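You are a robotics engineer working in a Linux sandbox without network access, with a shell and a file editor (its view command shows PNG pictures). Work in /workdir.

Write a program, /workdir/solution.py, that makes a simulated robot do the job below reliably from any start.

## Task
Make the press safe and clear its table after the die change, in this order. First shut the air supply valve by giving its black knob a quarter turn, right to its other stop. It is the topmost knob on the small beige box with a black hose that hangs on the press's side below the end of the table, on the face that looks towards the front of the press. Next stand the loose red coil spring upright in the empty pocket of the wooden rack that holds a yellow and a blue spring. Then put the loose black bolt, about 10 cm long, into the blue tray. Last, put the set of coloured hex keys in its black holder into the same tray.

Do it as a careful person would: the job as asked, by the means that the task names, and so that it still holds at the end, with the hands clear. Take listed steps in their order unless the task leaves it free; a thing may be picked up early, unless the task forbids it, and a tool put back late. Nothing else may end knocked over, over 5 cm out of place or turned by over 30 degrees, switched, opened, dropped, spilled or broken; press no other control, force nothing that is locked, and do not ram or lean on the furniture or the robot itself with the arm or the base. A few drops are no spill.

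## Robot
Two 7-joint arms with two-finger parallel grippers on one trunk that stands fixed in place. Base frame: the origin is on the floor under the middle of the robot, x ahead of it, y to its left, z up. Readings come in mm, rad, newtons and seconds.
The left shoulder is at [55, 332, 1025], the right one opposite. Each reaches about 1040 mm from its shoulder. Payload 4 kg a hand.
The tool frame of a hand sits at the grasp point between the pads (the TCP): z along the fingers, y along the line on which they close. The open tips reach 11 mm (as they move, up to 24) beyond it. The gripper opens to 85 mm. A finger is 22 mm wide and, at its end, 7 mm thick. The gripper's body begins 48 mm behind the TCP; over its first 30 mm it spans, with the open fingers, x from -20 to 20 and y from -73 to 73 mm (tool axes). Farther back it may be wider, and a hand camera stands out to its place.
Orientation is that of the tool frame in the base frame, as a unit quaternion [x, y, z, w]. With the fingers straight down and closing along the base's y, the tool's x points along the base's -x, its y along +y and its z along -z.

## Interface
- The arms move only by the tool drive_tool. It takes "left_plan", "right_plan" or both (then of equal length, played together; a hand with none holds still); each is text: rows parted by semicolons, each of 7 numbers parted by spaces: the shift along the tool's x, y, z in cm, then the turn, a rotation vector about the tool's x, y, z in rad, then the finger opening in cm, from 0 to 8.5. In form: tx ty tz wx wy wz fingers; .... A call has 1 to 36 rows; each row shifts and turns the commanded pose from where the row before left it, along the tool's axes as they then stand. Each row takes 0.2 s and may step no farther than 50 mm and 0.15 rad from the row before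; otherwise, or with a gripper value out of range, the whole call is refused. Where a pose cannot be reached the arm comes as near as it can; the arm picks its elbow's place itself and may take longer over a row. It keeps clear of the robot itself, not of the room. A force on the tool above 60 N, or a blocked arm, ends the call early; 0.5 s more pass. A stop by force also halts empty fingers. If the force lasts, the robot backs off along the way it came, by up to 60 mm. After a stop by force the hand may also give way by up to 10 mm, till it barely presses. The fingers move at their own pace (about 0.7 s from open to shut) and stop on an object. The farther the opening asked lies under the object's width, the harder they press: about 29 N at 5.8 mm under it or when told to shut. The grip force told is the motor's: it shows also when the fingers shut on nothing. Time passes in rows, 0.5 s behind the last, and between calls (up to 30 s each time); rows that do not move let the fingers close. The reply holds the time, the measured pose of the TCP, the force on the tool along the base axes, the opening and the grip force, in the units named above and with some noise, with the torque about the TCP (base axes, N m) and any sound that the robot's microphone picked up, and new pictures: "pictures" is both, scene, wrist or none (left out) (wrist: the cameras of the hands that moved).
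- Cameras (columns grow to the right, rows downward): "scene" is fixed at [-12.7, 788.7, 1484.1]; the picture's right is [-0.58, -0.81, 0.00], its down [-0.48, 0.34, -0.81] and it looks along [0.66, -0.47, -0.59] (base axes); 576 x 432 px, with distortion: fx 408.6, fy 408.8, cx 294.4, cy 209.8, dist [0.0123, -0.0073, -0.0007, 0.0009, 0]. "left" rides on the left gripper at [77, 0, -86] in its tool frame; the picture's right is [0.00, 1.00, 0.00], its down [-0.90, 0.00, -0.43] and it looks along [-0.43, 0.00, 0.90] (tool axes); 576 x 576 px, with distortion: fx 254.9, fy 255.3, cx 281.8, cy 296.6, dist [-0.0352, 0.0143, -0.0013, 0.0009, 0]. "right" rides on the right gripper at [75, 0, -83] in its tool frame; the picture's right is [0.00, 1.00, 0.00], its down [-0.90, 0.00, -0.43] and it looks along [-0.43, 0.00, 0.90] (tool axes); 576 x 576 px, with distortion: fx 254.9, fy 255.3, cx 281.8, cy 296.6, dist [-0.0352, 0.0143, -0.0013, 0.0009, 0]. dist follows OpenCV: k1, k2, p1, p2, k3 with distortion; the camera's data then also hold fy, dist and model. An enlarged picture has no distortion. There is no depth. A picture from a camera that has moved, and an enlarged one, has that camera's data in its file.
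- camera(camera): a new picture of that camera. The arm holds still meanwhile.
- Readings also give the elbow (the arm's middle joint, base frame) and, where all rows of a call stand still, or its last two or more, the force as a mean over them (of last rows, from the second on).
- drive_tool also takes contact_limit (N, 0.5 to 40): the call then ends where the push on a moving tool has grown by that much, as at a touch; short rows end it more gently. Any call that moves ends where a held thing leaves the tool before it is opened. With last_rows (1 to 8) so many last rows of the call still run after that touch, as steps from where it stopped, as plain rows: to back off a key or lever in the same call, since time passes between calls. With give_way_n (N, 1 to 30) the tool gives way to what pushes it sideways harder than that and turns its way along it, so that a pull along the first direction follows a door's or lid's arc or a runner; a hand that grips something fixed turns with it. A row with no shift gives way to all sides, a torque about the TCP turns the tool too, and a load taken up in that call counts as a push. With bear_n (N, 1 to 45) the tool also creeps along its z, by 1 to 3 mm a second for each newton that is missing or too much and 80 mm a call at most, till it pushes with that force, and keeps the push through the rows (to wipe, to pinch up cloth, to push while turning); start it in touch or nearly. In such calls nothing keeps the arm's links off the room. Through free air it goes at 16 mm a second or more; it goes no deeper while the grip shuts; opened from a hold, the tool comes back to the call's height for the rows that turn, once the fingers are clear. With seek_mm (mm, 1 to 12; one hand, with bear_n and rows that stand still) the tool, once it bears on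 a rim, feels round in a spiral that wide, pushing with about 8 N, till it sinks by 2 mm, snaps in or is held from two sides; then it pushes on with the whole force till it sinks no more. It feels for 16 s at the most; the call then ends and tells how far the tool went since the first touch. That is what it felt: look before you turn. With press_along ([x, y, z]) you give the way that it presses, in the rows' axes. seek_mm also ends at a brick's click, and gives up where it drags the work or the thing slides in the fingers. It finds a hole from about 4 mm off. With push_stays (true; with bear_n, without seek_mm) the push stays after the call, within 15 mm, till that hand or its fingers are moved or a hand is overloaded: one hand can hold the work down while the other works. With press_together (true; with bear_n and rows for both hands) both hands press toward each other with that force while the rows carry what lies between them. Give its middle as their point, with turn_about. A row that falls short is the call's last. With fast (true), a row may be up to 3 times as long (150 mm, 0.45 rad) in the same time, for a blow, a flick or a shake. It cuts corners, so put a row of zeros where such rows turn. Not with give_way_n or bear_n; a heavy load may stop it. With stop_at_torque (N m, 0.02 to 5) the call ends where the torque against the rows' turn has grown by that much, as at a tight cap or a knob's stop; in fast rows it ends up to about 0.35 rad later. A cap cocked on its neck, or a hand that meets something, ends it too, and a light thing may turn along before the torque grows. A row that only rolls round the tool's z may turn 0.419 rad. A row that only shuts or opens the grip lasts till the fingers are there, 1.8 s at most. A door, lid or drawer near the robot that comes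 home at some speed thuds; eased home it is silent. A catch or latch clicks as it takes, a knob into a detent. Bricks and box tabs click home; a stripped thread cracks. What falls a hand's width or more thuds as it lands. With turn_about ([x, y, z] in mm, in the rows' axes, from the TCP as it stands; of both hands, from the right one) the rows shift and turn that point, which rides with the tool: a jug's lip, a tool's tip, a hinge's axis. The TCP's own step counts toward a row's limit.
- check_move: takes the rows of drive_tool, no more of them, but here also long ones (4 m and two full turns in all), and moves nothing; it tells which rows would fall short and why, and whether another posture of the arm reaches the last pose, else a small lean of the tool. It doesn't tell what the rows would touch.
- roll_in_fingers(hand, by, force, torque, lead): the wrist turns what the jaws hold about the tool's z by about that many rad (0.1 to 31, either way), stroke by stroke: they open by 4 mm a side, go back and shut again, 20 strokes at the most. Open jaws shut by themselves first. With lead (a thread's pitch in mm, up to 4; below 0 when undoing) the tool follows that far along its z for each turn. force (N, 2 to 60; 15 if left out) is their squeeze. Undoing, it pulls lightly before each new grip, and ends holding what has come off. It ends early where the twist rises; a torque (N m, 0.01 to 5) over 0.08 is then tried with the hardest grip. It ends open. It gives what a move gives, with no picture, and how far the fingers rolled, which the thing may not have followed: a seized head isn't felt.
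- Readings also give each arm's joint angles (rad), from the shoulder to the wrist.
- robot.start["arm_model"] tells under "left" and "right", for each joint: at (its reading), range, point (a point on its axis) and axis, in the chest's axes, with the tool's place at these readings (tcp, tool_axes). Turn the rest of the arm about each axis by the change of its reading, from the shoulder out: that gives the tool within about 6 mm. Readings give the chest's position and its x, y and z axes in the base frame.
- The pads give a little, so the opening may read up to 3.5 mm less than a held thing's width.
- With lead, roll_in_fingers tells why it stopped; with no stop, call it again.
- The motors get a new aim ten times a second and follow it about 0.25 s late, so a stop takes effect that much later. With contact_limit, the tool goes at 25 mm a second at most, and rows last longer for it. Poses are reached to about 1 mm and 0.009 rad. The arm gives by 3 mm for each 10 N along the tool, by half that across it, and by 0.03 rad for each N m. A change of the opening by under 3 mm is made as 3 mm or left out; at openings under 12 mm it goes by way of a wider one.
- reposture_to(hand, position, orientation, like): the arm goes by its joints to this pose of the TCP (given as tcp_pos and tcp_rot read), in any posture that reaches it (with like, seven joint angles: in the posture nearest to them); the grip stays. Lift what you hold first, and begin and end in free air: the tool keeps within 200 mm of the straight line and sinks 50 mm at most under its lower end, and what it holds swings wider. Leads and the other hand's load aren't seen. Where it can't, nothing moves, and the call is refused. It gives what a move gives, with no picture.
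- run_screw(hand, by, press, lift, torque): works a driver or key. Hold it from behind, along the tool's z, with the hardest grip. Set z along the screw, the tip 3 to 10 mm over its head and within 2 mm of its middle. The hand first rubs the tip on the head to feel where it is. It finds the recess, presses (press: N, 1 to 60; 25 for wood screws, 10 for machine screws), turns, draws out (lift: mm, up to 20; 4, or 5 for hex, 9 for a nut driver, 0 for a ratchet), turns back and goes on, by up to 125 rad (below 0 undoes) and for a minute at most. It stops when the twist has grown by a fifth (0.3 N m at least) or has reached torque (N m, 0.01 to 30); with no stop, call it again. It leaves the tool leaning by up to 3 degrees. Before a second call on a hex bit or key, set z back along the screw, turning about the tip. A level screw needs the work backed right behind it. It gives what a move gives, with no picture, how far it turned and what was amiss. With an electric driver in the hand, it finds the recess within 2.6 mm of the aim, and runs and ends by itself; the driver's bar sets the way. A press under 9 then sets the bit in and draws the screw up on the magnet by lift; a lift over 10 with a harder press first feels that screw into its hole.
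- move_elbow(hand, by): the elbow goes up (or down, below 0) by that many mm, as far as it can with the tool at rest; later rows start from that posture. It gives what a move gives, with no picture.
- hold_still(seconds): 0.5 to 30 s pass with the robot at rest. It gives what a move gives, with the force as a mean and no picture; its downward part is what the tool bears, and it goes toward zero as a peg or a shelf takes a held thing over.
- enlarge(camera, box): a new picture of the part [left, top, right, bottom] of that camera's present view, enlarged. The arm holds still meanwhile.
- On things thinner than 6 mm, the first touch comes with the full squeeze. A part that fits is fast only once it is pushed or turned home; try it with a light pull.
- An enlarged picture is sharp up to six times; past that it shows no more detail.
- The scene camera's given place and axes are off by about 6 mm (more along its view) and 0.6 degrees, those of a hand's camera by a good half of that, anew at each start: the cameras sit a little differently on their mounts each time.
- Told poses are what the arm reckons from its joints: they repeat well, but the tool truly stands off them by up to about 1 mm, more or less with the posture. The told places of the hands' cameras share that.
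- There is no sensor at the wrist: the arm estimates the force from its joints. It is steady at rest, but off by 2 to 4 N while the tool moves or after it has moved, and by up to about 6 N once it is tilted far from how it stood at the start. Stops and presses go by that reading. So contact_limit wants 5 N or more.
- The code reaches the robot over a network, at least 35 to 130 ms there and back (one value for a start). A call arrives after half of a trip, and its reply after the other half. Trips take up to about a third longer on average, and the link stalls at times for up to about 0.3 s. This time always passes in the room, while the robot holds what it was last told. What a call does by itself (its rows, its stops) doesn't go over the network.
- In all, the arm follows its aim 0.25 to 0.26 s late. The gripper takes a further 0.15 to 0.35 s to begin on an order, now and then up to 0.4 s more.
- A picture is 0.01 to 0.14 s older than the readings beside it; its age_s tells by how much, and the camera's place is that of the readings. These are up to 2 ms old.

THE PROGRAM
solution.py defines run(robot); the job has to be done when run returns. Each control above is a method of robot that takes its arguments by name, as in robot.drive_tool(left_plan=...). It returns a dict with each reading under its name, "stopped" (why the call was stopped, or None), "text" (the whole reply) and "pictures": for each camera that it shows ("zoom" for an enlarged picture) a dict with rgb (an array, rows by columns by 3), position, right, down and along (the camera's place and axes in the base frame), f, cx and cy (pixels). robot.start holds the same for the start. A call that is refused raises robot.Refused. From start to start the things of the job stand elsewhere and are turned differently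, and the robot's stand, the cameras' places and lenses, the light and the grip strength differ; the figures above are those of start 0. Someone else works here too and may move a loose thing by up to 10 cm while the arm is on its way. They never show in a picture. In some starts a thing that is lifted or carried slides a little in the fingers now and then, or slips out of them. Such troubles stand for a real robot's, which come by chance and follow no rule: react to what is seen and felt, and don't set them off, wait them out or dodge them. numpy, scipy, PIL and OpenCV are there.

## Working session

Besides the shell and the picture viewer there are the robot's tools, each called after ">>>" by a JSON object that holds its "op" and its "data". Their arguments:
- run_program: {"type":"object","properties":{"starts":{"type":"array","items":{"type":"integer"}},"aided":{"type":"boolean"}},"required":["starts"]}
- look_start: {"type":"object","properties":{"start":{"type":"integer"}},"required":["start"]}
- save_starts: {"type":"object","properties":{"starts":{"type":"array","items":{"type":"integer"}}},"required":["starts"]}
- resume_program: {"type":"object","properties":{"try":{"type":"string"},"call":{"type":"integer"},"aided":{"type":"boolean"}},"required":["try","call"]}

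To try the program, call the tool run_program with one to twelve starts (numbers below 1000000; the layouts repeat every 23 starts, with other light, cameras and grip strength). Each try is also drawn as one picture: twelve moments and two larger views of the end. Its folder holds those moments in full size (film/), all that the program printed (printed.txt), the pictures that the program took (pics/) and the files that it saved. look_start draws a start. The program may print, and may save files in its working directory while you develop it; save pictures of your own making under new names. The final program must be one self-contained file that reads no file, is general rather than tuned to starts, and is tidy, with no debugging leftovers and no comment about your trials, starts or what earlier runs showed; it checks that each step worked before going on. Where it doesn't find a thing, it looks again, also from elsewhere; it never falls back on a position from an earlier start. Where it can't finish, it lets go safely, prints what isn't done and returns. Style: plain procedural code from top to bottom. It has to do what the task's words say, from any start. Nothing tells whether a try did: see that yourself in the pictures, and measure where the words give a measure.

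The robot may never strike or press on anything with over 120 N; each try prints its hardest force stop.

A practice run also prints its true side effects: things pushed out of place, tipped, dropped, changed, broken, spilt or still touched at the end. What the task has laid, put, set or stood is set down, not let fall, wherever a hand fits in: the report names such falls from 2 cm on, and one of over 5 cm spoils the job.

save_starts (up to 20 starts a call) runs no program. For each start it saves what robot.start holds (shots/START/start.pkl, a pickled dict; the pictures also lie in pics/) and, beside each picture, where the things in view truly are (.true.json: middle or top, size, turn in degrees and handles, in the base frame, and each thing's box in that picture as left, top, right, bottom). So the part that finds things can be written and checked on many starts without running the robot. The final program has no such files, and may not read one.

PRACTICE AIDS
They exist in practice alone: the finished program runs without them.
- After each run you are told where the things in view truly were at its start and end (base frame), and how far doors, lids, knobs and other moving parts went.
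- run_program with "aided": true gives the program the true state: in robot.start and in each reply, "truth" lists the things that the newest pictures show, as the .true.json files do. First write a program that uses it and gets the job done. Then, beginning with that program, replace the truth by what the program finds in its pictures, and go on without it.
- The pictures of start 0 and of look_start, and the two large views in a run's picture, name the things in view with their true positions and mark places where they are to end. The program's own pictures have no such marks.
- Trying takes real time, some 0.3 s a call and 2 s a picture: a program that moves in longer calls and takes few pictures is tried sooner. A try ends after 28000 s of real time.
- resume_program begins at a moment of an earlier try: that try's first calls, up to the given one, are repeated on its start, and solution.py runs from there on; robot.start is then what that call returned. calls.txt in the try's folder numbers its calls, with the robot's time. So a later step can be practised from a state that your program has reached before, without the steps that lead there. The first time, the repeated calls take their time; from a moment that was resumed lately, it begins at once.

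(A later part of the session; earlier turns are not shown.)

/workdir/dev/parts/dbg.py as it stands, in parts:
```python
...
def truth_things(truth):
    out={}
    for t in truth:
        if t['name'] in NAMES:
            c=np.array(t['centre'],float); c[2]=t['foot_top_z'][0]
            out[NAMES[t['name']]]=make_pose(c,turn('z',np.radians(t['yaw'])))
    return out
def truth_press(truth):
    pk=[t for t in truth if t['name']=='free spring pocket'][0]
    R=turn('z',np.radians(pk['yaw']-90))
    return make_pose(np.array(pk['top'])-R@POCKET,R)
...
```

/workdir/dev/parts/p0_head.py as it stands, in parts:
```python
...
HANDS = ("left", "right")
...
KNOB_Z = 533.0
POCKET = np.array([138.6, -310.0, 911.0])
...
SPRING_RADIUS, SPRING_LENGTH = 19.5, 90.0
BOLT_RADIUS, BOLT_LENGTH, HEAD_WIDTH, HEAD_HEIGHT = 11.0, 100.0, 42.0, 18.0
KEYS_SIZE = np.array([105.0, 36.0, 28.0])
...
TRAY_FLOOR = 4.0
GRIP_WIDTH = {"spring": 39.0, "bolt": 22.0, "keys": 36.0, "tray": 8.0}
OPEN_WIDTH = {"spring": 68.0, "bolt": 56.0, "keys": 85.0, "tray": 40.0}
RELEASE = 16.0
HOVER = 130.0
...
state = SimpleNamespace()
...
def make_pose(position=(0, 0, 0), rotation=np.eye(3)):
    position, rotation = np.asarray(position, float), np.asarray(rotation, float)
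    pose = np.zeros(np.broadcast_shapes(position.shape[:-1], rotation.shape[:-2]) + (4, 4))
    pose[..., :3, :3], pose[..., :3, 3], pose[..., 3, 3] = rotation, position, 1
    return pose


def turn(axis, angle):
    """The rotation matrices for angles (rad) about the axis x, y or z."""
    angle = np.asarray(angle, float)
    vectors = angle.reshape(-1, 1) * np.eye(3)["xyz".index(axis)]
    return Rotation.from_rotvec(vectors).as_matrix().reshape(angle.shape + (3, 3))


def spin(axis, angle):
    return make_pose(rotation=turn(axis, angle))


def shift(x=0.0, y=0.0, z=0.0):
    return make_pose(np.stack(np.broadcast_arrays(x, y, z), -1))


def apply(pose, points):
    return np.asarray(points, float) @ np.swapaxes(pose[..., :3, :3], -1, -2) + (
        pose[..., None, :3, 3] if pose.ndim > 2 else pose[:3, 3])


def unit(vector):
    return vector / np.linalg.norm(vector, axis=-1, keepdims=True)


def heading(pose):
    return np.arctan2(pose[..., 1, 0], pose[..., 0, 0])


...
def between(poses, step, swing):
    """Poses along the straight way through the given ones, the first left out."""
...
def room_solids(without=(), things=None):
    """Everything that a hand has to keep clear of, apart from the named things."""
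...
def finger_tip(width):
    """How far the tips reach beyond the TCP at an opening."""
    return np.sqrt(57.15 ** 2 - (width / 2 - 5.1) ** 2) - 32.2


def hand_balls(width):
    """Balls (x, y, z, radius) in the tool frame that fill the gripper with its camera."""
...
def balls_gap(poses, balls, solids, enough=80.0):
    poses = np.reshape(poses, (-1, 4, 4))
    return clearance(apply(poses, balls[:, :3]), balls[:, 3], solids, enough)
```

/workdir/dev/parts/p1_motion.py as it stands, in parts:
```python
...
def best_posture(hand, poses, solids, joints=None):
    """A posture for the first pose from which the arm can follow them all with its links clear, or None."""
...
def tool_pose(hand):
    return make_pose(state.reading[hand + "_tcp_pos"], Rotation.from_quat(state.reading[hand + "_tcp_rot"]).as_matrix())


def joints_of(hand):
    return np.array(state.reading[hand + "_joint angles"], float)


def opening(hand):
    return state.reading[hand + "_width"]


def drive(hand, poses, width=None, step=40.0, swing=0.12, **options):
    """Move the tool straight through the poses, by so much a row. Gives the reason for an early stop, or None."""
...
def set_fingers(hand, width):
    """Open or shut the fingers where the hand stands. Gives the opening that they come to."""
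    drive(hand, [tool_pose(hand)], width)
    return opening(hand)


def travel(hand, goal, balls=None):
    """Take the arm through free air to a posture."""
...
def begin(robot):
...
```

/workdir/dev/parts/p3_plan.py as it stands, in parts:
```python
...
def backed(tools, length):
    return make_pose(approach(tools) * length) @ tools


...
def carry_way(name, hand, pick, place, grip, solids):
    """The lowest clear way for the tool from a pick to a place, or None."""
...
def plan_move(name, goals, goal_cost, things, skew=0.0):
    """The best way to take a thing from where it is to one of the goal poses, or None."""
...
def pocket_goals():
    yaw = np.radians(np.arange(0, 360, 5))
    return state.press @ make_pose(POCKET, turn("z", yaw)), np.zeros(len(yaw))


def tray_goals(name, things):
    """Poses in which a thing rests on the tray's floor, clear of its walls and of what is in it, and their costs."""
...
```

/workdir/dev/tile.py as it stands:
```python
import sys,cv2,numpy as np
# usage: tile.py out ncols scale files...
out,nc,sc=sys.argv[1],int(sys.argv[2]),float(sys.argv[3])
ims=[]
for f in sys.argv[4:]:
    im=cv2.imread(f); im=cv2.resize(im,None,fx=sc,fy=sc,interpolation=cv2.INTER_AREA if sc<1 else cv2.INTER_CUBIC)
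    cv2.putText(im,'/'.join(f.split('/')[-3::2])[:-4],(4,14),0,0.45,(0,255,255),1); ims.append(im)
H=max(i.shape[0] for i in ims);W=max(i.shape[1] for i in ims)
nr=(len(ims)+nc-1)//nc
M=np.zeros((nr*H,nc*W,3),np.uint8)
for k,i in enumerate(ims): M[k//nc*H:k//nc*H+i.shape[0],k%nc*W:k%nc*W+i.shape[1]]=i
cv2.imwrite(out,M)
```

```bash
cd /workdir/dev; cat > x4.py <<'EOF'
def knob_pose(angle, back=0.0, width=12.0):
    z=unit(np.array([0.28,-0.94,-0.18])); blade=np.array([-np.sin(angle),0,np.cos(angle)])
    y=unit(np.cross(z,blade))
    return state.press@make_pose((0,25,KNOB_Z),np.column_stack([np.cross(y,z),y,z]))@shift(z=8-finger_tip(width)-back)
def valve():
    return [t['now'] for t in state.truth if t['name']=='air supply valve']
def run(robot):
    begin(robot)
    state.press=truth_press(robot.start['truth']); state.things=truth_things(robot.start['truth'])
    on=np.pi/4
    poses=[knob_pose(on,130),knob_pose(on),knob_pose(on)@spin('z',-1.0),knob_pose(on)@spin('z',-1.9)]
    print(balls_gap(between(poses,20,.1),hand_balls(20),room_solids(('valve box',))))
    q=best_posture('left',poses,room_solids()); print(q)
    travel('left',q)
    drive('left',[knob_pose(on,50)],35,pictures='wrist'); print(valve())
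    drive('left',[knob_pose(on)],contact_limit=10,pictures='wrist'); print(valve())
    set_fingers('left',11); print(state.reading['left_ft_torque'],state.reading['left_gripper_force'])
    for k in range(1,12):
        s=drive('left',[knob_pose(on)@spin('z',-k*np.radians(10))],swing=0.06,stop_at_torque=0.5,pictures='wrist')
        print(k,valve(),state.reading['left_ft_torque'],state.reading['left_gripper_force'],np.degrees(heading(np.linalg.inv(knob_pose(on))@tool_pose('left'))))
        if s: break
    set_fingers('left',35)
    drive('left',[tool_pose('left')@shift(z=-60)],pictures='wrist'); print(valve())
EOF
cat parts/p0_head.py parts/p1_motion.py parts/p3_plan.py parts/dbg.py x4.py > ../solution.py
```

```text
(no output)
```

>>> {"op": "run_program", "data": {"starts": [1], "aided": true}}

```text
start 1: the program ran to its end; ended at 33 s after 21 calls; force stops 0; side effects: none; picture: runs/007_start1/film.png
truly, at the start (base frame, mm): air supply valve middle [626.0, -36.0, 533.0], turned to 45.0 degrees (shut -45.0, open 45.0); die spring middle [885.0, -282.0, 945.0], turned 160.0 degrees; free spring pocket top [765.0, -360.0, 911.0], turned 90.0 degrees; short slot bolt middle [693.0, -98.0, 950.0], turned 54.0 degrees; parts tray middle [983.0, 76.0, 937.0], turned -79.0 degrees; hex key set middle [950.0, -166.0, 914.0], turned -72.0 degrees
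truly, at the end (base frame, mm): air supply valve middle [626.0, -36.0, 533.0], turned to -45.0 degrees (shut -45.0, open 45.0); die spring middle [885.0, -282.0, 945.0], turned 160.0 degrees; free spring pocket top [765.0, -360.0, 911.0], turned 90.0 degrees; short slot bolt middle [693.0, -98.0, 950.0], turned 54.0 degrees; parts tray middle [983.0, 76.0, 937.0], turned -79.0 degrees; hex key set middle [950.0, -166.0, 914.0], turned -72.0 degrees
truly, parts that move: air supply valve turns from -45 (shut) to 45 (open) degrees: 45 at the start, -45 to 45 on the way, -45 at the end; right run button slides from 0 (shut) to 6 (open) mm: -0 at the start, -0 to -0 on the way, -0 at the end
6, 0.9, -2.9]  
  [6] 14.0 repos l [-41.5 163.5 560.1] q[-0.18  1.8  -0.01  1.23  1.48 -1.37  0.69] w85.3 F[1.3, -0.6, -4.5]  
  [7] 15.2 drive l [-18.4  87.8 543.7] q[-0.05  1.85 -0.08  1.1   1.41 -1.27  0.63] w34.8 F[-0.6, 0.7, -2.3]  
[45.0]
  [8] 17.8 drive l [ -6.1  41.5 536.5] q[ 0.02  1.88 -0.13  1.02  1.36 -1.21  0.59] w34.8 F[0.3, 0.2, -2.3]  
[45.0]
  [9] 19.2 drive l [ -5.2  41.4 537.2] q[ 0.03  1.88 -0.13  1.02  1.36 -1.21  0.59] w14.0 F[0.7, 0.1, -2.1]  
[-0.56, -0.08, -0.19] 19.4
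  [10] 20.3 drive l [ -4.8  41.4 537.1] q[ 0.02  1.89 -0.13  1.    1.39 -1.22  0.41] w14.3 F[-0.2, 0.4, -0.8]  
1 [35.6] [-0.49, -0.14, -0.39] 21.2 -9.518396448631023
  [11] 21.7 drive l [ -4.8  41.5 536.9] q[ 0.01  1.89 -0.15  1.01  1.39 -1.21  0.24] w15.7 F[-1.8, 2.2, 1.8]  
2 [25.5] [-0.45, -0.14, -0.48] 23.3 -20.12982644324009
  [12] 22.9 drive l [ -4.5  41.4 536.8] q[ 0.01  1.89 -0.15  1.01  1.4  -1.2   0.07] w15.9 F[-2.4, 1.9, 2.9]  
3 [16.0] [-0.45, -0.24, -0.4] 24.5 -29.815599752166513
  [13] 24.1 drive l [ -4.4  41.3 536.5] q[ 0.01  1.89 -0.16  1.01  1.4  -1.19 -0.11] w16.5 F[-0.7, 4.3, 4.9]  
4 [5.7] [-0.57, -0.07, -0.67] 24.8 -39.97952245385258
  [14] 25.3 drive l [ -4.4  40.9 536.3] q[ 0.    1.9  -0.17  1.    1.41 -1.19 -0.28] w16.7 F[-1.3, 5.3, 3.2]  
5 [-5.0] [-0.95, -0.23, -0.63] 24.8 -50.00142674633135
  [15] 26.5 drive l [ -4.2  40.5 536.2] q[-0.    1.89 -0.18  1.02  1.41 -1.18 -0.45] w17.3 F[1.6, 1.9, 4.0]  
6 [-16.2] [-0.67, -0.1, -0.67] 24.2 -60.14561433362525
  [16] 27.7 drive l [ -4.2  40.  536.1] q[-0.    1.9  -0.19  1.    1.43 -1.18 -0.63] w17.3 F[1.5, 1.5, 3.2]  
7 [-25.7] [-0.72, -0.22, -0.66] 25.0 -69.93894845720119
  [17] 28.9 drive l [ -4.5  40.  536. ] q[-0.01  1.9  -0.2   1.01  1.43 -1.17 -0.8 ] w17.3 F[3.8, -0.9, 1.8]  
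8 [-35.9] [-0.5, -0.09, -0.5] 25.0 -80.07045422433644
  [18] 30.1 drive l [ -4.9  40.7 535.5] q[-0.01  1.9  -0.2   1.01  1.44 -1.16 -0.96] w17.3 F[3.5, -2.2, 1.2]  
9 [-45.0] [-0.56, -0.14, -0.32] 24.6 -89.814722583761
  [19] 31.1 drive l [ -5.3  41.3 534.8] q[-0.02  1.91 -0.2   0.99  1.44 -1.18 -1.  ] w17.3 F[1.6, -1.5, -2.2] stopped in row 3 (left hand): the torque grew by the amount asked; the commanded pose is now the measured one 
10 [-45.0] [-0.87, -0.62, -0.18] 24.9 -91.40499032038386
  [20] 32.3 drive l [ -5.   40.2 535.4] q[-0.01  1.9  -0.2   1.    1.44 -1.17 -1.  ] w34.8 F[1.2, -1.9, -2.3]  
  [21] 33.3 drive l [-21.8  97.4 546.7] q[-0.12  1.85 -0.15  1.13  1.48 -1.23 -0.95] w34.8 F[0.9, -2.1, -3.3]  
[-45.0]
```

```bash
cd /workdir/dev; df -h /workdir | tail -1; cat ../runs/007_start1/pics/*left.json | head -c 700; echo; ls ../runs/007_start1/pics; cat > parts/dbg.py <<'EOF'


# ---- development only
import json, time, pickle
np.set_printoptions(precision=2, suppress=True, linewidth=200)
NAMES={'die spring':'spring','short slot bolt':'bolt','parts tray':'tray','hex key set':'keys'}
def truth_things(truth):
    out={}
    for t in truth:
        if t['name'] in NAMES and NAMES[t['name']] not in out and 'foot_top_z' in t:
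            c=np.array(t['centre'],float); c[2]=t['foot_top_z'][0]
            out[NAMES[t['name']]]=make_pose(c,turn('z',np.radians(t['yaw'])))
    return out
def truth_press(truth):
    pk=[t for t in truth if t['name']=='free spring pocket'][0]
    R=turn('z',np.radians(pk['yaw']-90))
    return make_pose(np.array(pk['top'])-R@POCKET,R)
_call=call
LOG=[]
def call(control,**a):
    try:
        r=_call(control,**a)
    except state.robot.Refused as e:
        print('   REFUSED',control,e); raise
    if 'truth' in r: state.truth=r['truth']
    state.ncall=getattr(state,'ncall',0)+1
    if r.get('pictures'):
        LOG.append(dict(call=state.ncall,tag=getattr(state,'tag',''),truth=r.get('truth'),reading=dict(state.reading),time=r.get('time_s'),
             pictures={k:{a:b for a,b in v.items() if a!='rgb'} for k,v in r['pictures'].items()}))
        pickle.dump(LOG,open('log.pkl','wb'))
    if control in('drive_tool','reposture_to') and getattr(state,'verbose',True):
        h=a.get('hand') or ('left' if 'left_plan' in a else 'right')
        if control=='drive_tool' or r['stopped']:
            p=apply(np.linalg.inv(state.press),tool_pose(h)[:3,3]) if hasattr(state,'press') else tool_pose(h)[:3,3]
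            print(f"  [{state.ncall}] {r['time_s']:.1f} {control[:5]} {h[0]} {p.round(1)} w{opening(h)} g{r[h+'_gripper_force']} F{r[h+'_wrist_force']}",r['stopped'] or '',r.get('sound','') or '')
    return r
EOF
cat > x5.py <<'EOF'
def park(hand):
    if np.abs(joints_of(hand)-state.home[hand]).max()>0.1: travel(hand,state.home[hand])
def refresh(hand,tag,scene=False):
    state.tag=tag
    for cam in ([hand,'scene'] if scene else [hand]):
        call('camera',camera=cam)
        for t in state.truth:
            if t['name'] in NAMES and tag.split()[0]==NAMES[t['name']] and cam==hand: print('     truth',tag,{k:v for k,v in t.items() if k not in('box','size')})
        for n,p in truth_things(state.truth).items():
            if n=='spring' and len([t for t in state.truth if t['name']=='die spring'])>1: 
                continue
            d=np.linalg.norm(p[:2,3]-state.things[n][:2,3])
            if d>3 and n!=state.held: print('   MOVED',n,round(d),tag)
            if n!=state.held: state.things[n]=p
def transfer(name,planner):
    state.held=None
    for attempt in range(3):
        plan=planner()
        if plan is None: print('NO PLAN',name); return False
        hand=plan.hand; print(name,hand,plan.cost)
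        park(HANDS[1-HANDS.index(hand)])
        set_fingers(hand,OPEN_WIDTH[name]); travel(hand,plan.joints)
        was=state.things[name]
        refresh(hand,name+' hover',True)
        if np.linalg.norm(was[:3,3]-state.things[name][:3,3])>5: continue
        drive(hand,[backed(was@plan.before,55)])
        refresh(hand,name+' near')
        if np.linalg.norm(was[:3,3]-state.things[name][:3,3])>5:
            drive(hand,[backed(was@plan.before,HOVER)]); continue
        break
    pick=state.things[name]@plan.before
    drive(hand,[pick],contact_limit=10)
    set_fingers(hand,0); state.held=name
    refresh(hand,name+' shut')
    pick=state.things[name]@plan.after; place=plan.goal@plan.after
    way=carry_way(name,hand,pick,place,plan.after,room_solids((name,'table')))
    drive(hand,way[1:2],step=20); refresh(hand,name+' lifted')
    drive(hand,way[2:],step=30); refresh(hand,name+' over',True)
    drive(hand,[shift(z=8)@place],step=10,contact_limit=8)
    drive(hand,[shift(z=-5)@place],step=2,contact_limit=6); print('   sunk',(tool_pose(hand)-place)[:3,3])
    set_fingers(hand,GRIP_WIDTH[name]+RELEASE)
    drive(hand,[backed(place,90)],step=25); state.held=None
    state.things[name]=plan.goal
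    refresh(hand,name+' left',True)
    return True
def run(robot):
    begin(robot)
    state.press=truth_press(robot.start['truth']); state.things=truth_things(robot.start['truth'])
    th=state.things
    try:
        transfer('spring',lambda:plan_move('spring',*pocket_goals(),th))
        transfer('bolt',lambda:plan_move('bolt',*tray_goals('bolt',th),th))
        transfer('keys',lambda:plan_move('keys',*tray_goals('keys',th),th,10))
    except Trouble as e: print('TROUBLE',e)
EOF
cat parts/p0_head.py parts/p1_motion.py parts/p3_plan.py parts/dbg.py x5.py > ../solution.py
```

```text
/dev/vda        252G  1.6G   80G   2% /
{"position": [278.4, 123.5, 1252.6], "right": [-0.002, 1.0, -0.0003], "down": [0.9025, 0.0019, 0.4307], "along": [0.4307, 0.0006, -0.9025], "f": 254.9, "cx": 281.8, "cy": 296.6, "fy": 255.3, "dist": [-0.0352, 0.0143, -0.0013, 0.0009, 0], "model": "radial", "age_s": 0.041}{"position": [533.7, 94.4, 611.9], "right": [-0.7033, -0.0681, -0.7076], "down": [0.4732, 0.698, -0.5374], "along": [0.5305, -0.7128, -0.4588], "f": 254.9, "cx": 281.8, "cy": 296.6, "fy": 255.3, "dist": [-0.0352, 0.0143, -0.0013, 0.0009, 0], "model": "radial", "age_s": 0.053}{"position": [546.1, 47.5, 605.2], "right": [-0.7087, -0.0752, -0.7015], "down": [0.4628, 0.701, -0.5427], "along": [0.5325, -0.7092, -0.462], "f": 254.
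000_left.json
000_left.png
000_right.json
000_right.png
000_scene.json
000_scene.png
009_left.json
009_left.png
010_left.json
010_left.png
013_left.json
013_left.png
014_left.json
014_left.png
015_left.json
015_left.png
016_left.json
016_left.png
017_left.json
017_left.png
019_left.json
019_left.png
020_left.json
020_left.png
021_left.json
021_left.png
022_left.json
022_left.png
023_left.json
023_left.png
026_left.json
026_left.png
```

>>> {"op": "run_program", "data": {"starts": [0], "aided": true}}

```text
start 0: the program ran to its end; ended at 60 s after 42 calls; force stops 0; side effects: none; picture: runs/008_start0/film.png
truly, at the start (base frame, mm): air supply valve middle [504.0, 311.0, 533.0], turned to 45.0 degrees (shut -45.0, open 45.0); die spring middle [848.0, 349.0, 945.0], turned -134.0 degrees; free spring pocket top [831.0, 180.0, 911.0], turned 135.0 degrees; short slot bolt middle [494.0, 515.0, 950.0], turned 121.0 degrees; parts tray middle [706.0, 621.0, 937.0], turned -116.0 degrees; hex key set middle [938.0, 486.0, 914.0], turned 27.0 degrees
truly, at the end (base frame, mm): air supply valve middle [504.0, 311.0, 533.0], turned to 45.0 degrees (shut -45.0, open 45.0); die spring middle [831.0, 179.0, 957.0], turned -115.0 degrees; free spring pocket top [831.0, 180.0, 911.0], turned 135.0 degrees; short slot bolt middle [771.0, 616.0, 954.0], turned 65.0 degrees; parts tray middle [706.0, 621.0, 937.0], turned -116.0 degrees; hex key set middle [938.0, 486.0, 914.0], turned 27.0 degrees; small step block middle [881.0, 541.0, 917.0], turned -110.0 degrees; rear heel block middle [1057.0, 491.0, 909.0], turned -135.0 degrees; rear die strap middle [1103.0, 537.0, 928.0], turned -135.0 degrees; clamp nut middle [1114.0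, 549.0, 946.0], turned -135.0 degrees; die spring middle [913.0, 262.0, 957.0], turned 135.0 degrees; die spring middle [872.0, 221.0, 957.0], turned 135.0 degrees
truly, parts that move: air supply valve turns from -45 (shut) to 45 (open) degrees: 45 at the start, 45 to 45 on the way, 45 at the end
e force on the tool changed by as much as was asked; the commanded pose now lies on the row's line, as far along as the tool got 
   sunk [ 0.67 -0.31  0.7 ]
  [18] 29.2 drive l [ 132.3 -308.1  991. ] w55.2 g0.0 F[1.2, 1.5, 1.3]  
  [19] 30.6 drive l [ 106.7 -298.2 1076.3] w55.2 g0.0 F[2.7, 0.4, -1.1]  
     truth spring left {'name': 'die spring', 'centre': [831.0, 179.0, 957.0], 'yaw': -115.0, 'tilt': 0, 'foot_top_z': [912.0, 1002.0]}
     truth spring left {'name': 'die spring', 'centre': [872.0, 221.0, 957.0], 'yaw': 135.0, 'tilt': 0, 'foot_top_z': [912.0, 1002.0]}
     truth spring left {'name': 'die spring', 'centre': [913.0, 262.0, 957.0], 'yaw': 135.0, 'tilt': 0, 'foot_top_z': [912.0, 1002.0]}
bolt left 4.697499501203492
  [22] 34.3 drive l [ 107.  -298.2 1075.9] w55.2 g0.1 F[2.1, 0.5, -1.0]  
     truth bolt hover {'name': 'short slot bolt', 'centre': [494.0, 515.0, 950.0], 'yaw': 121.0, 'tilt': 0, 'foot_top_z': [900.0, 1000.0]}
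  [27] 40.6 drive l [ 108.1  162.  1039.8] w55.2 g0.0 F[3.2, 0.3, 1.5]  
     truth bolt near {'name': 'short slot bolt', 'centre': [494.0, 515.0, 950.0], 'yaw': 121.0, 'tilt': 0, 'foot_top_z': [900.0, 1000.0]}
  [29] 43.5 drive l [128.  164.  988.6] w55.2 g0.1 F[2.0, 0.3, 1.1]  
  [30] 45.1 drive l [127.9 163.7 988.9] w15.6 g28.8 F[1.6, 0.8, 1.9]  
     truth bolt shut {'name': 'short slot bolt', 'centre': [494.0, 514.0, 950.0], 'yaw': 121.0, 'tilt': 0, 'foot_top_z': [900.0, 1000.0]}
  [32] 47.1 drive l [ 128.3  164.4 1087.9] w15.6 g28.6 F[2.7, 0.4, -3.4]  
     truth bolt lifted {'name': 'short slot bolt', 'centre': [494.0, 515.0, 1049.0], 'yaw': 121.0, 'tilt': 1, 'foot_top_z': [999.0, 1099.0]}
  [34] 49.9 drive l [ 398.7   47.2 1089.1] w15.6 g28.3 F[2.6, 0.5, -3.4]  
     truth bolt over {'name': 'short slot bolt', 'centre': [772.0, 615.0, 1050.0], 'yaw': 65.0, 'tilt': 0, 'foot_top_z': [1000.0, 1100.0]}
  [37] 54.4 drive l [ 399.2   49.5 1000.2] w15.6 g28.7 F[2.8, 1.7, -2.5]  
  [38] 56.6 drive l [398.5  48.1 993.1] w15.6 g28.8 F[1.9, 1.1, -0.7] stopped in row 7 (left hand): the force on the tool changed by as much as was asked; the commanded pose now lies on the row's line, as far along as the tool got 
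   sunk [ 0.04 -0.2   0.16]
  [39] 57.9 drive l [398.5  48.1 993.3] w38.1 g0.1 F[2.3, 0.8, 0.9]  
  [40] 59.3 drive l [ 377.    75.7 1076.6] w38.1 g0.1 F[4.7, 1.7, 0.1]  
     truth bolt left {'name': 'short slot bolt', 'centre': [771.0, 616.0, 954.0], 'yaw': 65.0, 'tilt': 0, 'foot_top_z': [904.0, 1004.0]}
NO PLAN keys
```

```bash
cd /workdir; cat runs/008_start0/printed.txt | cut -c1-200 | head -30; ls runs/008_start0 runs/008_start0/pics | tr '\n' ' '; cd dev; python3 tile.py t.png 4 0.8 $(ls ../runs/008_start0/pics/0*_left.png | tail -n +2)
```

```text
spring left 1.7451505881511875
  [1] 1.7 drive l [-123.9  232.9 1224.9] w68.4 g0.0 F[0.1, 0.1, 0.0]  
     truth spring hover {'name': 'die spring', 'centre': [848.0, 349.0, 945.0], 'yaw': -134.0, 'tilt': 0, 'foot_top_z': [900.0, 990.0]}
     truth spring hover {'name': 'die spring', 'centre': [913.0, 262.0, 957.0], 'yaw': 135.0, 'tilt': 0, 'foot_top_z': [912.0, 1002.0]}
     truth spring hover {'name': 'die spring', 'centre': [872.0, 221.0, 957.0], 'yaw': 135.0, 'tilt': 0, 'foot_top_z': [912.0, 1002.0]}
  [6] 11.7 drive l [ 252.8 -188.6 1031.8] w68.4 g0.3 F[2.3, 0.8, 0.3]  
     truth spring near {'name': 'die spring', 'centre': [848.0, 349.0, 945.0], 'yaw': -134.0, 'tilt': 0, 'foot_top_z': [900.0, 990.0]}
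     truth spring near {'name': 'die spring', 'centre': [913.0, 262.0, 957.0], 'yaw': 135.0, 'tilt': 0, 'foot_top_z': [912.0, 1002.0]}
     truth spring near {'name': 'die spring', 'centre': [872.0, 221.0, 957.0], 'yaw': 135.0, 'tilt': 0, 'foot_top_z': [912.0, 1002.0]}
  [8] 14.6 drive l [ 265.1 -198.3  978.8] w68.4 g0.0 F[2.7, 1.6, 0.9]  
  [9] 16.0 drive l [ 265.2 -198.2  979. ] w38.7 g28.5 F[2.7, 1.8, 0.9]  
     truth spring shut {'name': 'die spring', 'centre': [848.0, 349.0, 945.0], 'yaw': -134.0, 'tilt': 0, 'foot_top_z': [900.0, 990.0]}
     truth spring shut {'name': 'die spring', 'centre': [913.0, 262.0, 957.0], 'yaw': 135.0, 'tilt': 0, 'foot_top_z': [912.0, 1002.0]}
     truth spring shut {'name': 'die spring', 'centre': [872.0, 221.0, 957.0], 'yaw': 135.0, 'tilt': 0, 'foot_top_z': [912.0, 1002.0]}
  [11] 18.3 drive l [ 265.2 -199.1 1108.8] w38.7 g28.9 F[2.9, 0.6, -2.1]  
     truth spring lifted {'name': 'die spring', 'centre': [848.0, 348.0, 1075.0], 'yaw': -134.0, 'tilt': 0, 'foot_top_z': [1030.0, 1120.0]}
     truth spring lifted {'name': 'die spring', 'centre': [913.0, 262.0, 957.0], 'yaw': 135.0, 'tilt': 0, 'foot_top_z': [912.0, 1002.0]}
     truth spring lifted {'name': 'die spring', 'centre': [872.0, 221.0, 957.0], 'yaw': 135.0, 'tilt': 0, 'foot_top_z': [912.0, 1002.0]}
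  [13] 20.2 drive l [ 131.7 -308.1 1109.4] w38.7 g28.5 F[2.6, 1.1, -1.4]  
     truth spring over {'name': 'die spring', 'centre': [830.0, 179.0, 1075.0], 'yaw': -115.0, 'tilt': 0, 'foot_top_z': [1029.0, 1120.0]}
     truth spring over {'name': 'die spring', 'centre': [872.0, 221.0, 957.0], 'yaw': 135.0, 'tilt': 0, 'foot_top_z': [912.0, 1002.0]}
     truth spring over {'name': 'die spring', 'centre': [913.0, 262.0, 957.0], 'yaw': 135.0, 'tilt': 0, 'foot_top_z': [912.0, 1002.0]}
  [16] 25.6 drive l [ 132.9 -308.2  997.2] w38.7 g28.9 F[2.3, 0.6, -0.3]  
  [17] 28.0 drive l [ 132.9 -308.5  990.8] w38.7 g28.9 F[1.9, 1.4, 1.5] stopped in row 7 (left hand): the force on the tool changed by as much as was asked; the commanded pose now lies on the row's li
   sunk [ 0.67 -0.31  0.7 ]
  [18] 29.2 drive l [ 132.3 -308.1  991. ] w55.2 g0.0 F[1.2, 1.5, 1.3]  
  [19] 30.6 drive l [ 106.7 -298.2 1076.3] w55.2 g0.0 F[2.7, 0.4, -1.1]  
     truth spring left {'name': 'die spring', 'centre': [831.0, 179.0, 957.0], 'yaw': -115.0, 'tilt': 0, 'foot_top_z': [912.0, 1002.0]}
     truth spring left {'name': 'die spring', 'centre': [872.0, 221.0, 957.0], 'yaw': 135.0, 'tilt': 0, 'foot_top_z': [912.0, 1002.0]}
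     truth spring left {'name': 'die spring', 'centre': [913.0, 262.0, 957.0], 'yaw': 135.0, 'tilt': 0, 'foot_top_z': [912.0, 1002.0]}
runs/008_start0: calls.txt film film.png log.pkl pics printed.txt solution.py  runs/008_start0/pics: 000_left.json 000_left.png 000_right.json 000_right.png 000_scene.json 000_scene.png 005_left.json 005_left.png 006_scene.json 006_scene.png 008_left.json 008_left.png 012_left.json 012_left.png 014_left.json 014_left.png 016_left.json 016_left.png 017_scene.json 017_scene.png 024_left.json 024_left.png 025_scene.json 025_scene.png 030_left.json 030_left.png 031_scene.json 031_scene.png 033_left.json 033_left.png 037_left.json 037_left.png 039_left.json 039_left.png 041_left.json 041_left.png 042_scene.json 042_scene.png 048_left.json 048_left.png 049_scene.json 049_scene.png 
```

View /workdir/dev/t.png

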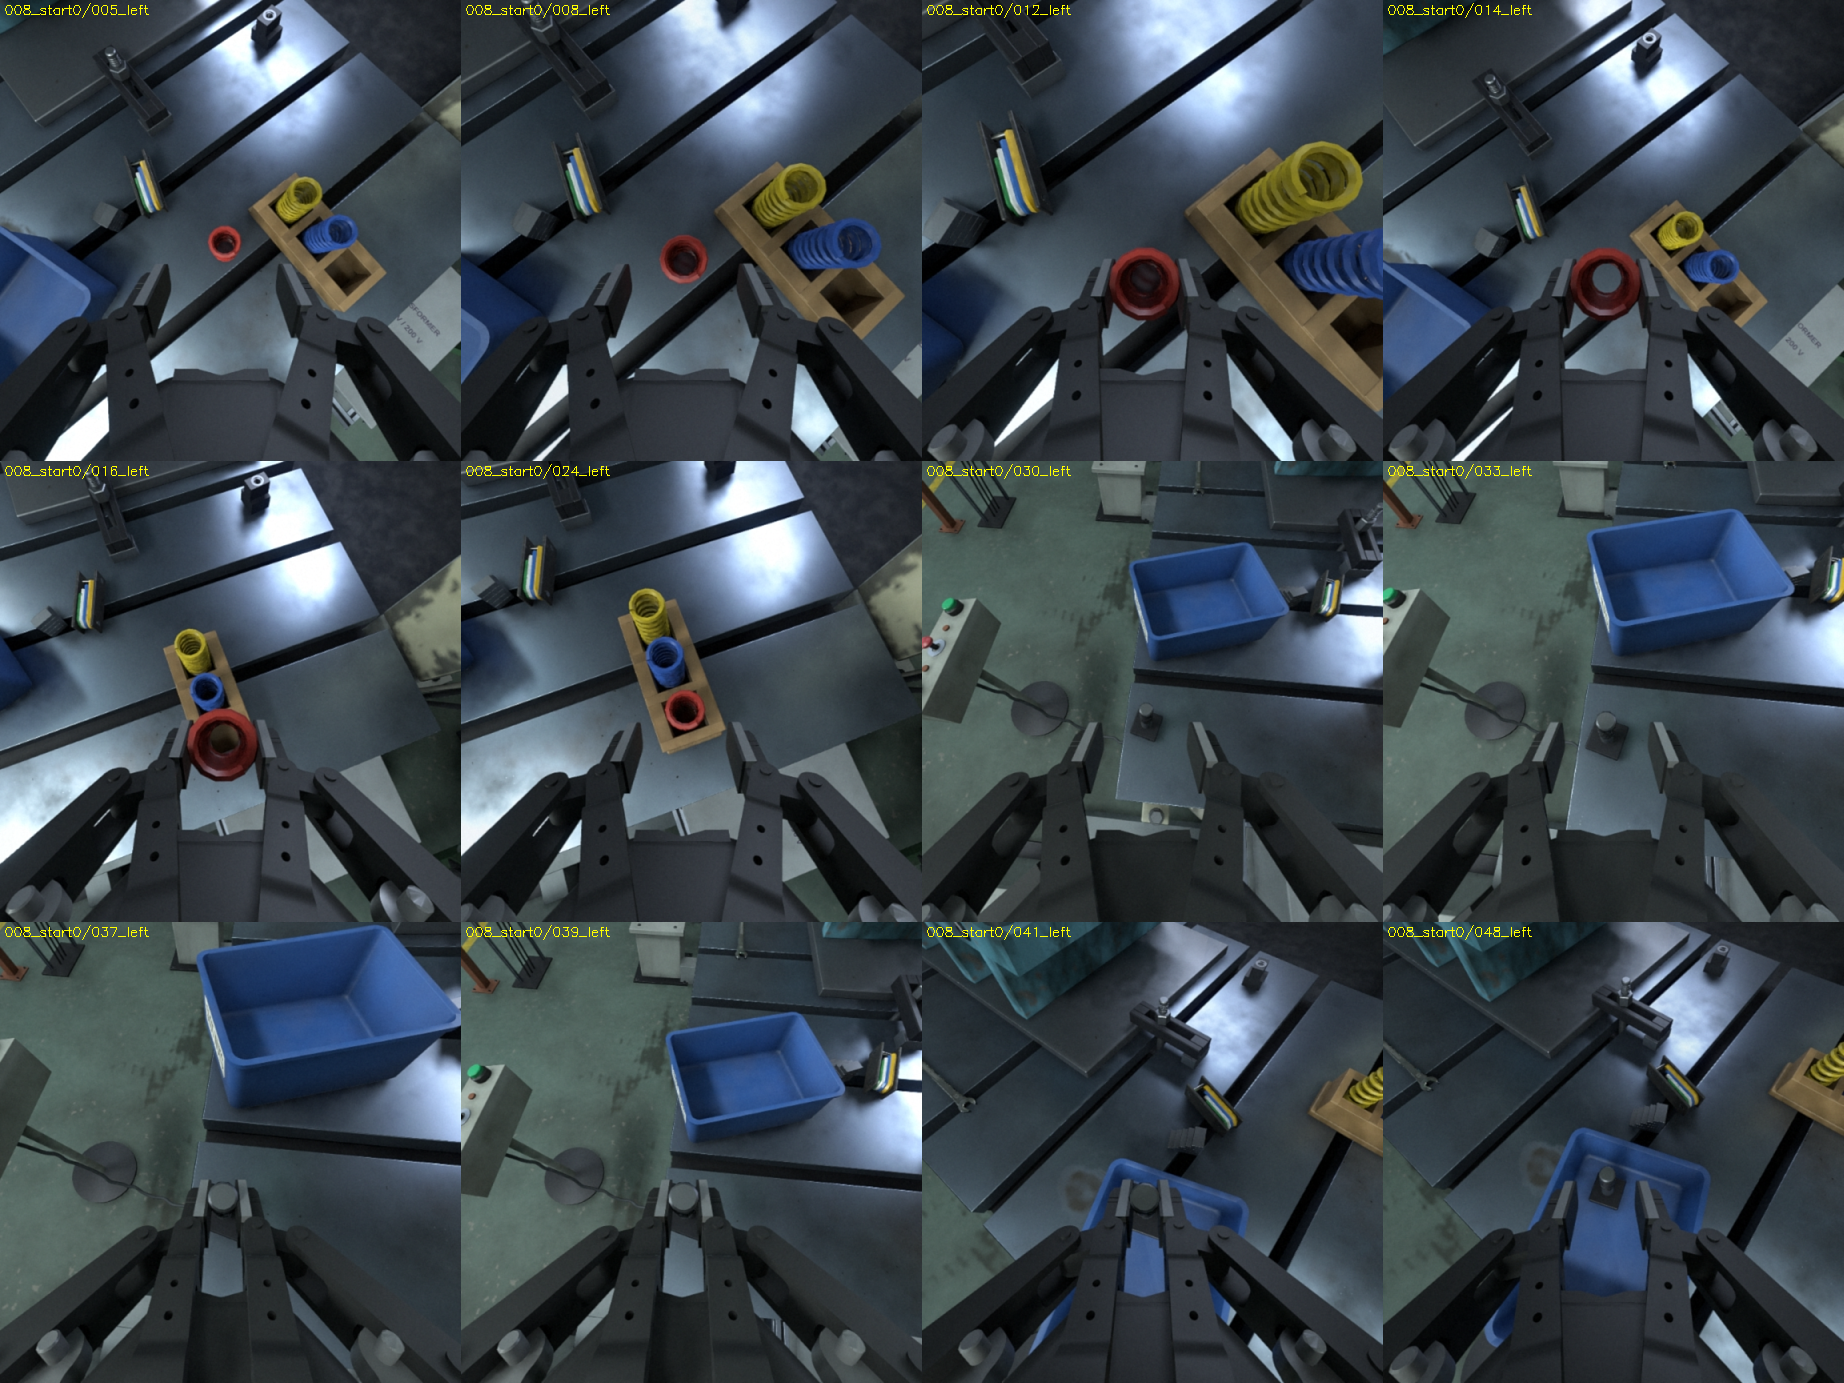

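```bash
cd /workdir/dev; sed -i 's/HEAD_HEIGHT = 11.0, 100.0/HEAD_HEIGHT = 8.0, 100.0/; s/"bolt": 22.0/"bolt": 16.0/' parts/p0_head.py; sed -i "s/and cam==hand: print('     truth',tag,{k:v for k,v in t.items() if k not in('box','size')})/and cam==hand and (t['name']!='die spring' or t is [u for u in state.truth if u['name']=='die spring'][0]): print('     truth',tag,t['centre'],t.get('yaw'),t.get('tilt'),{k:v for k,v in t.items() if k not in('box','name','centre','yaw','tilt','size')}, t['size'] if t.get('tilt',0)>5 else '')/" x5.py; cat parts/p0_head.py parts/p1_motion.py parts/p3_plan.py parts/dbg.py x5.py > ../solution.py
```

```text
(no output)
```

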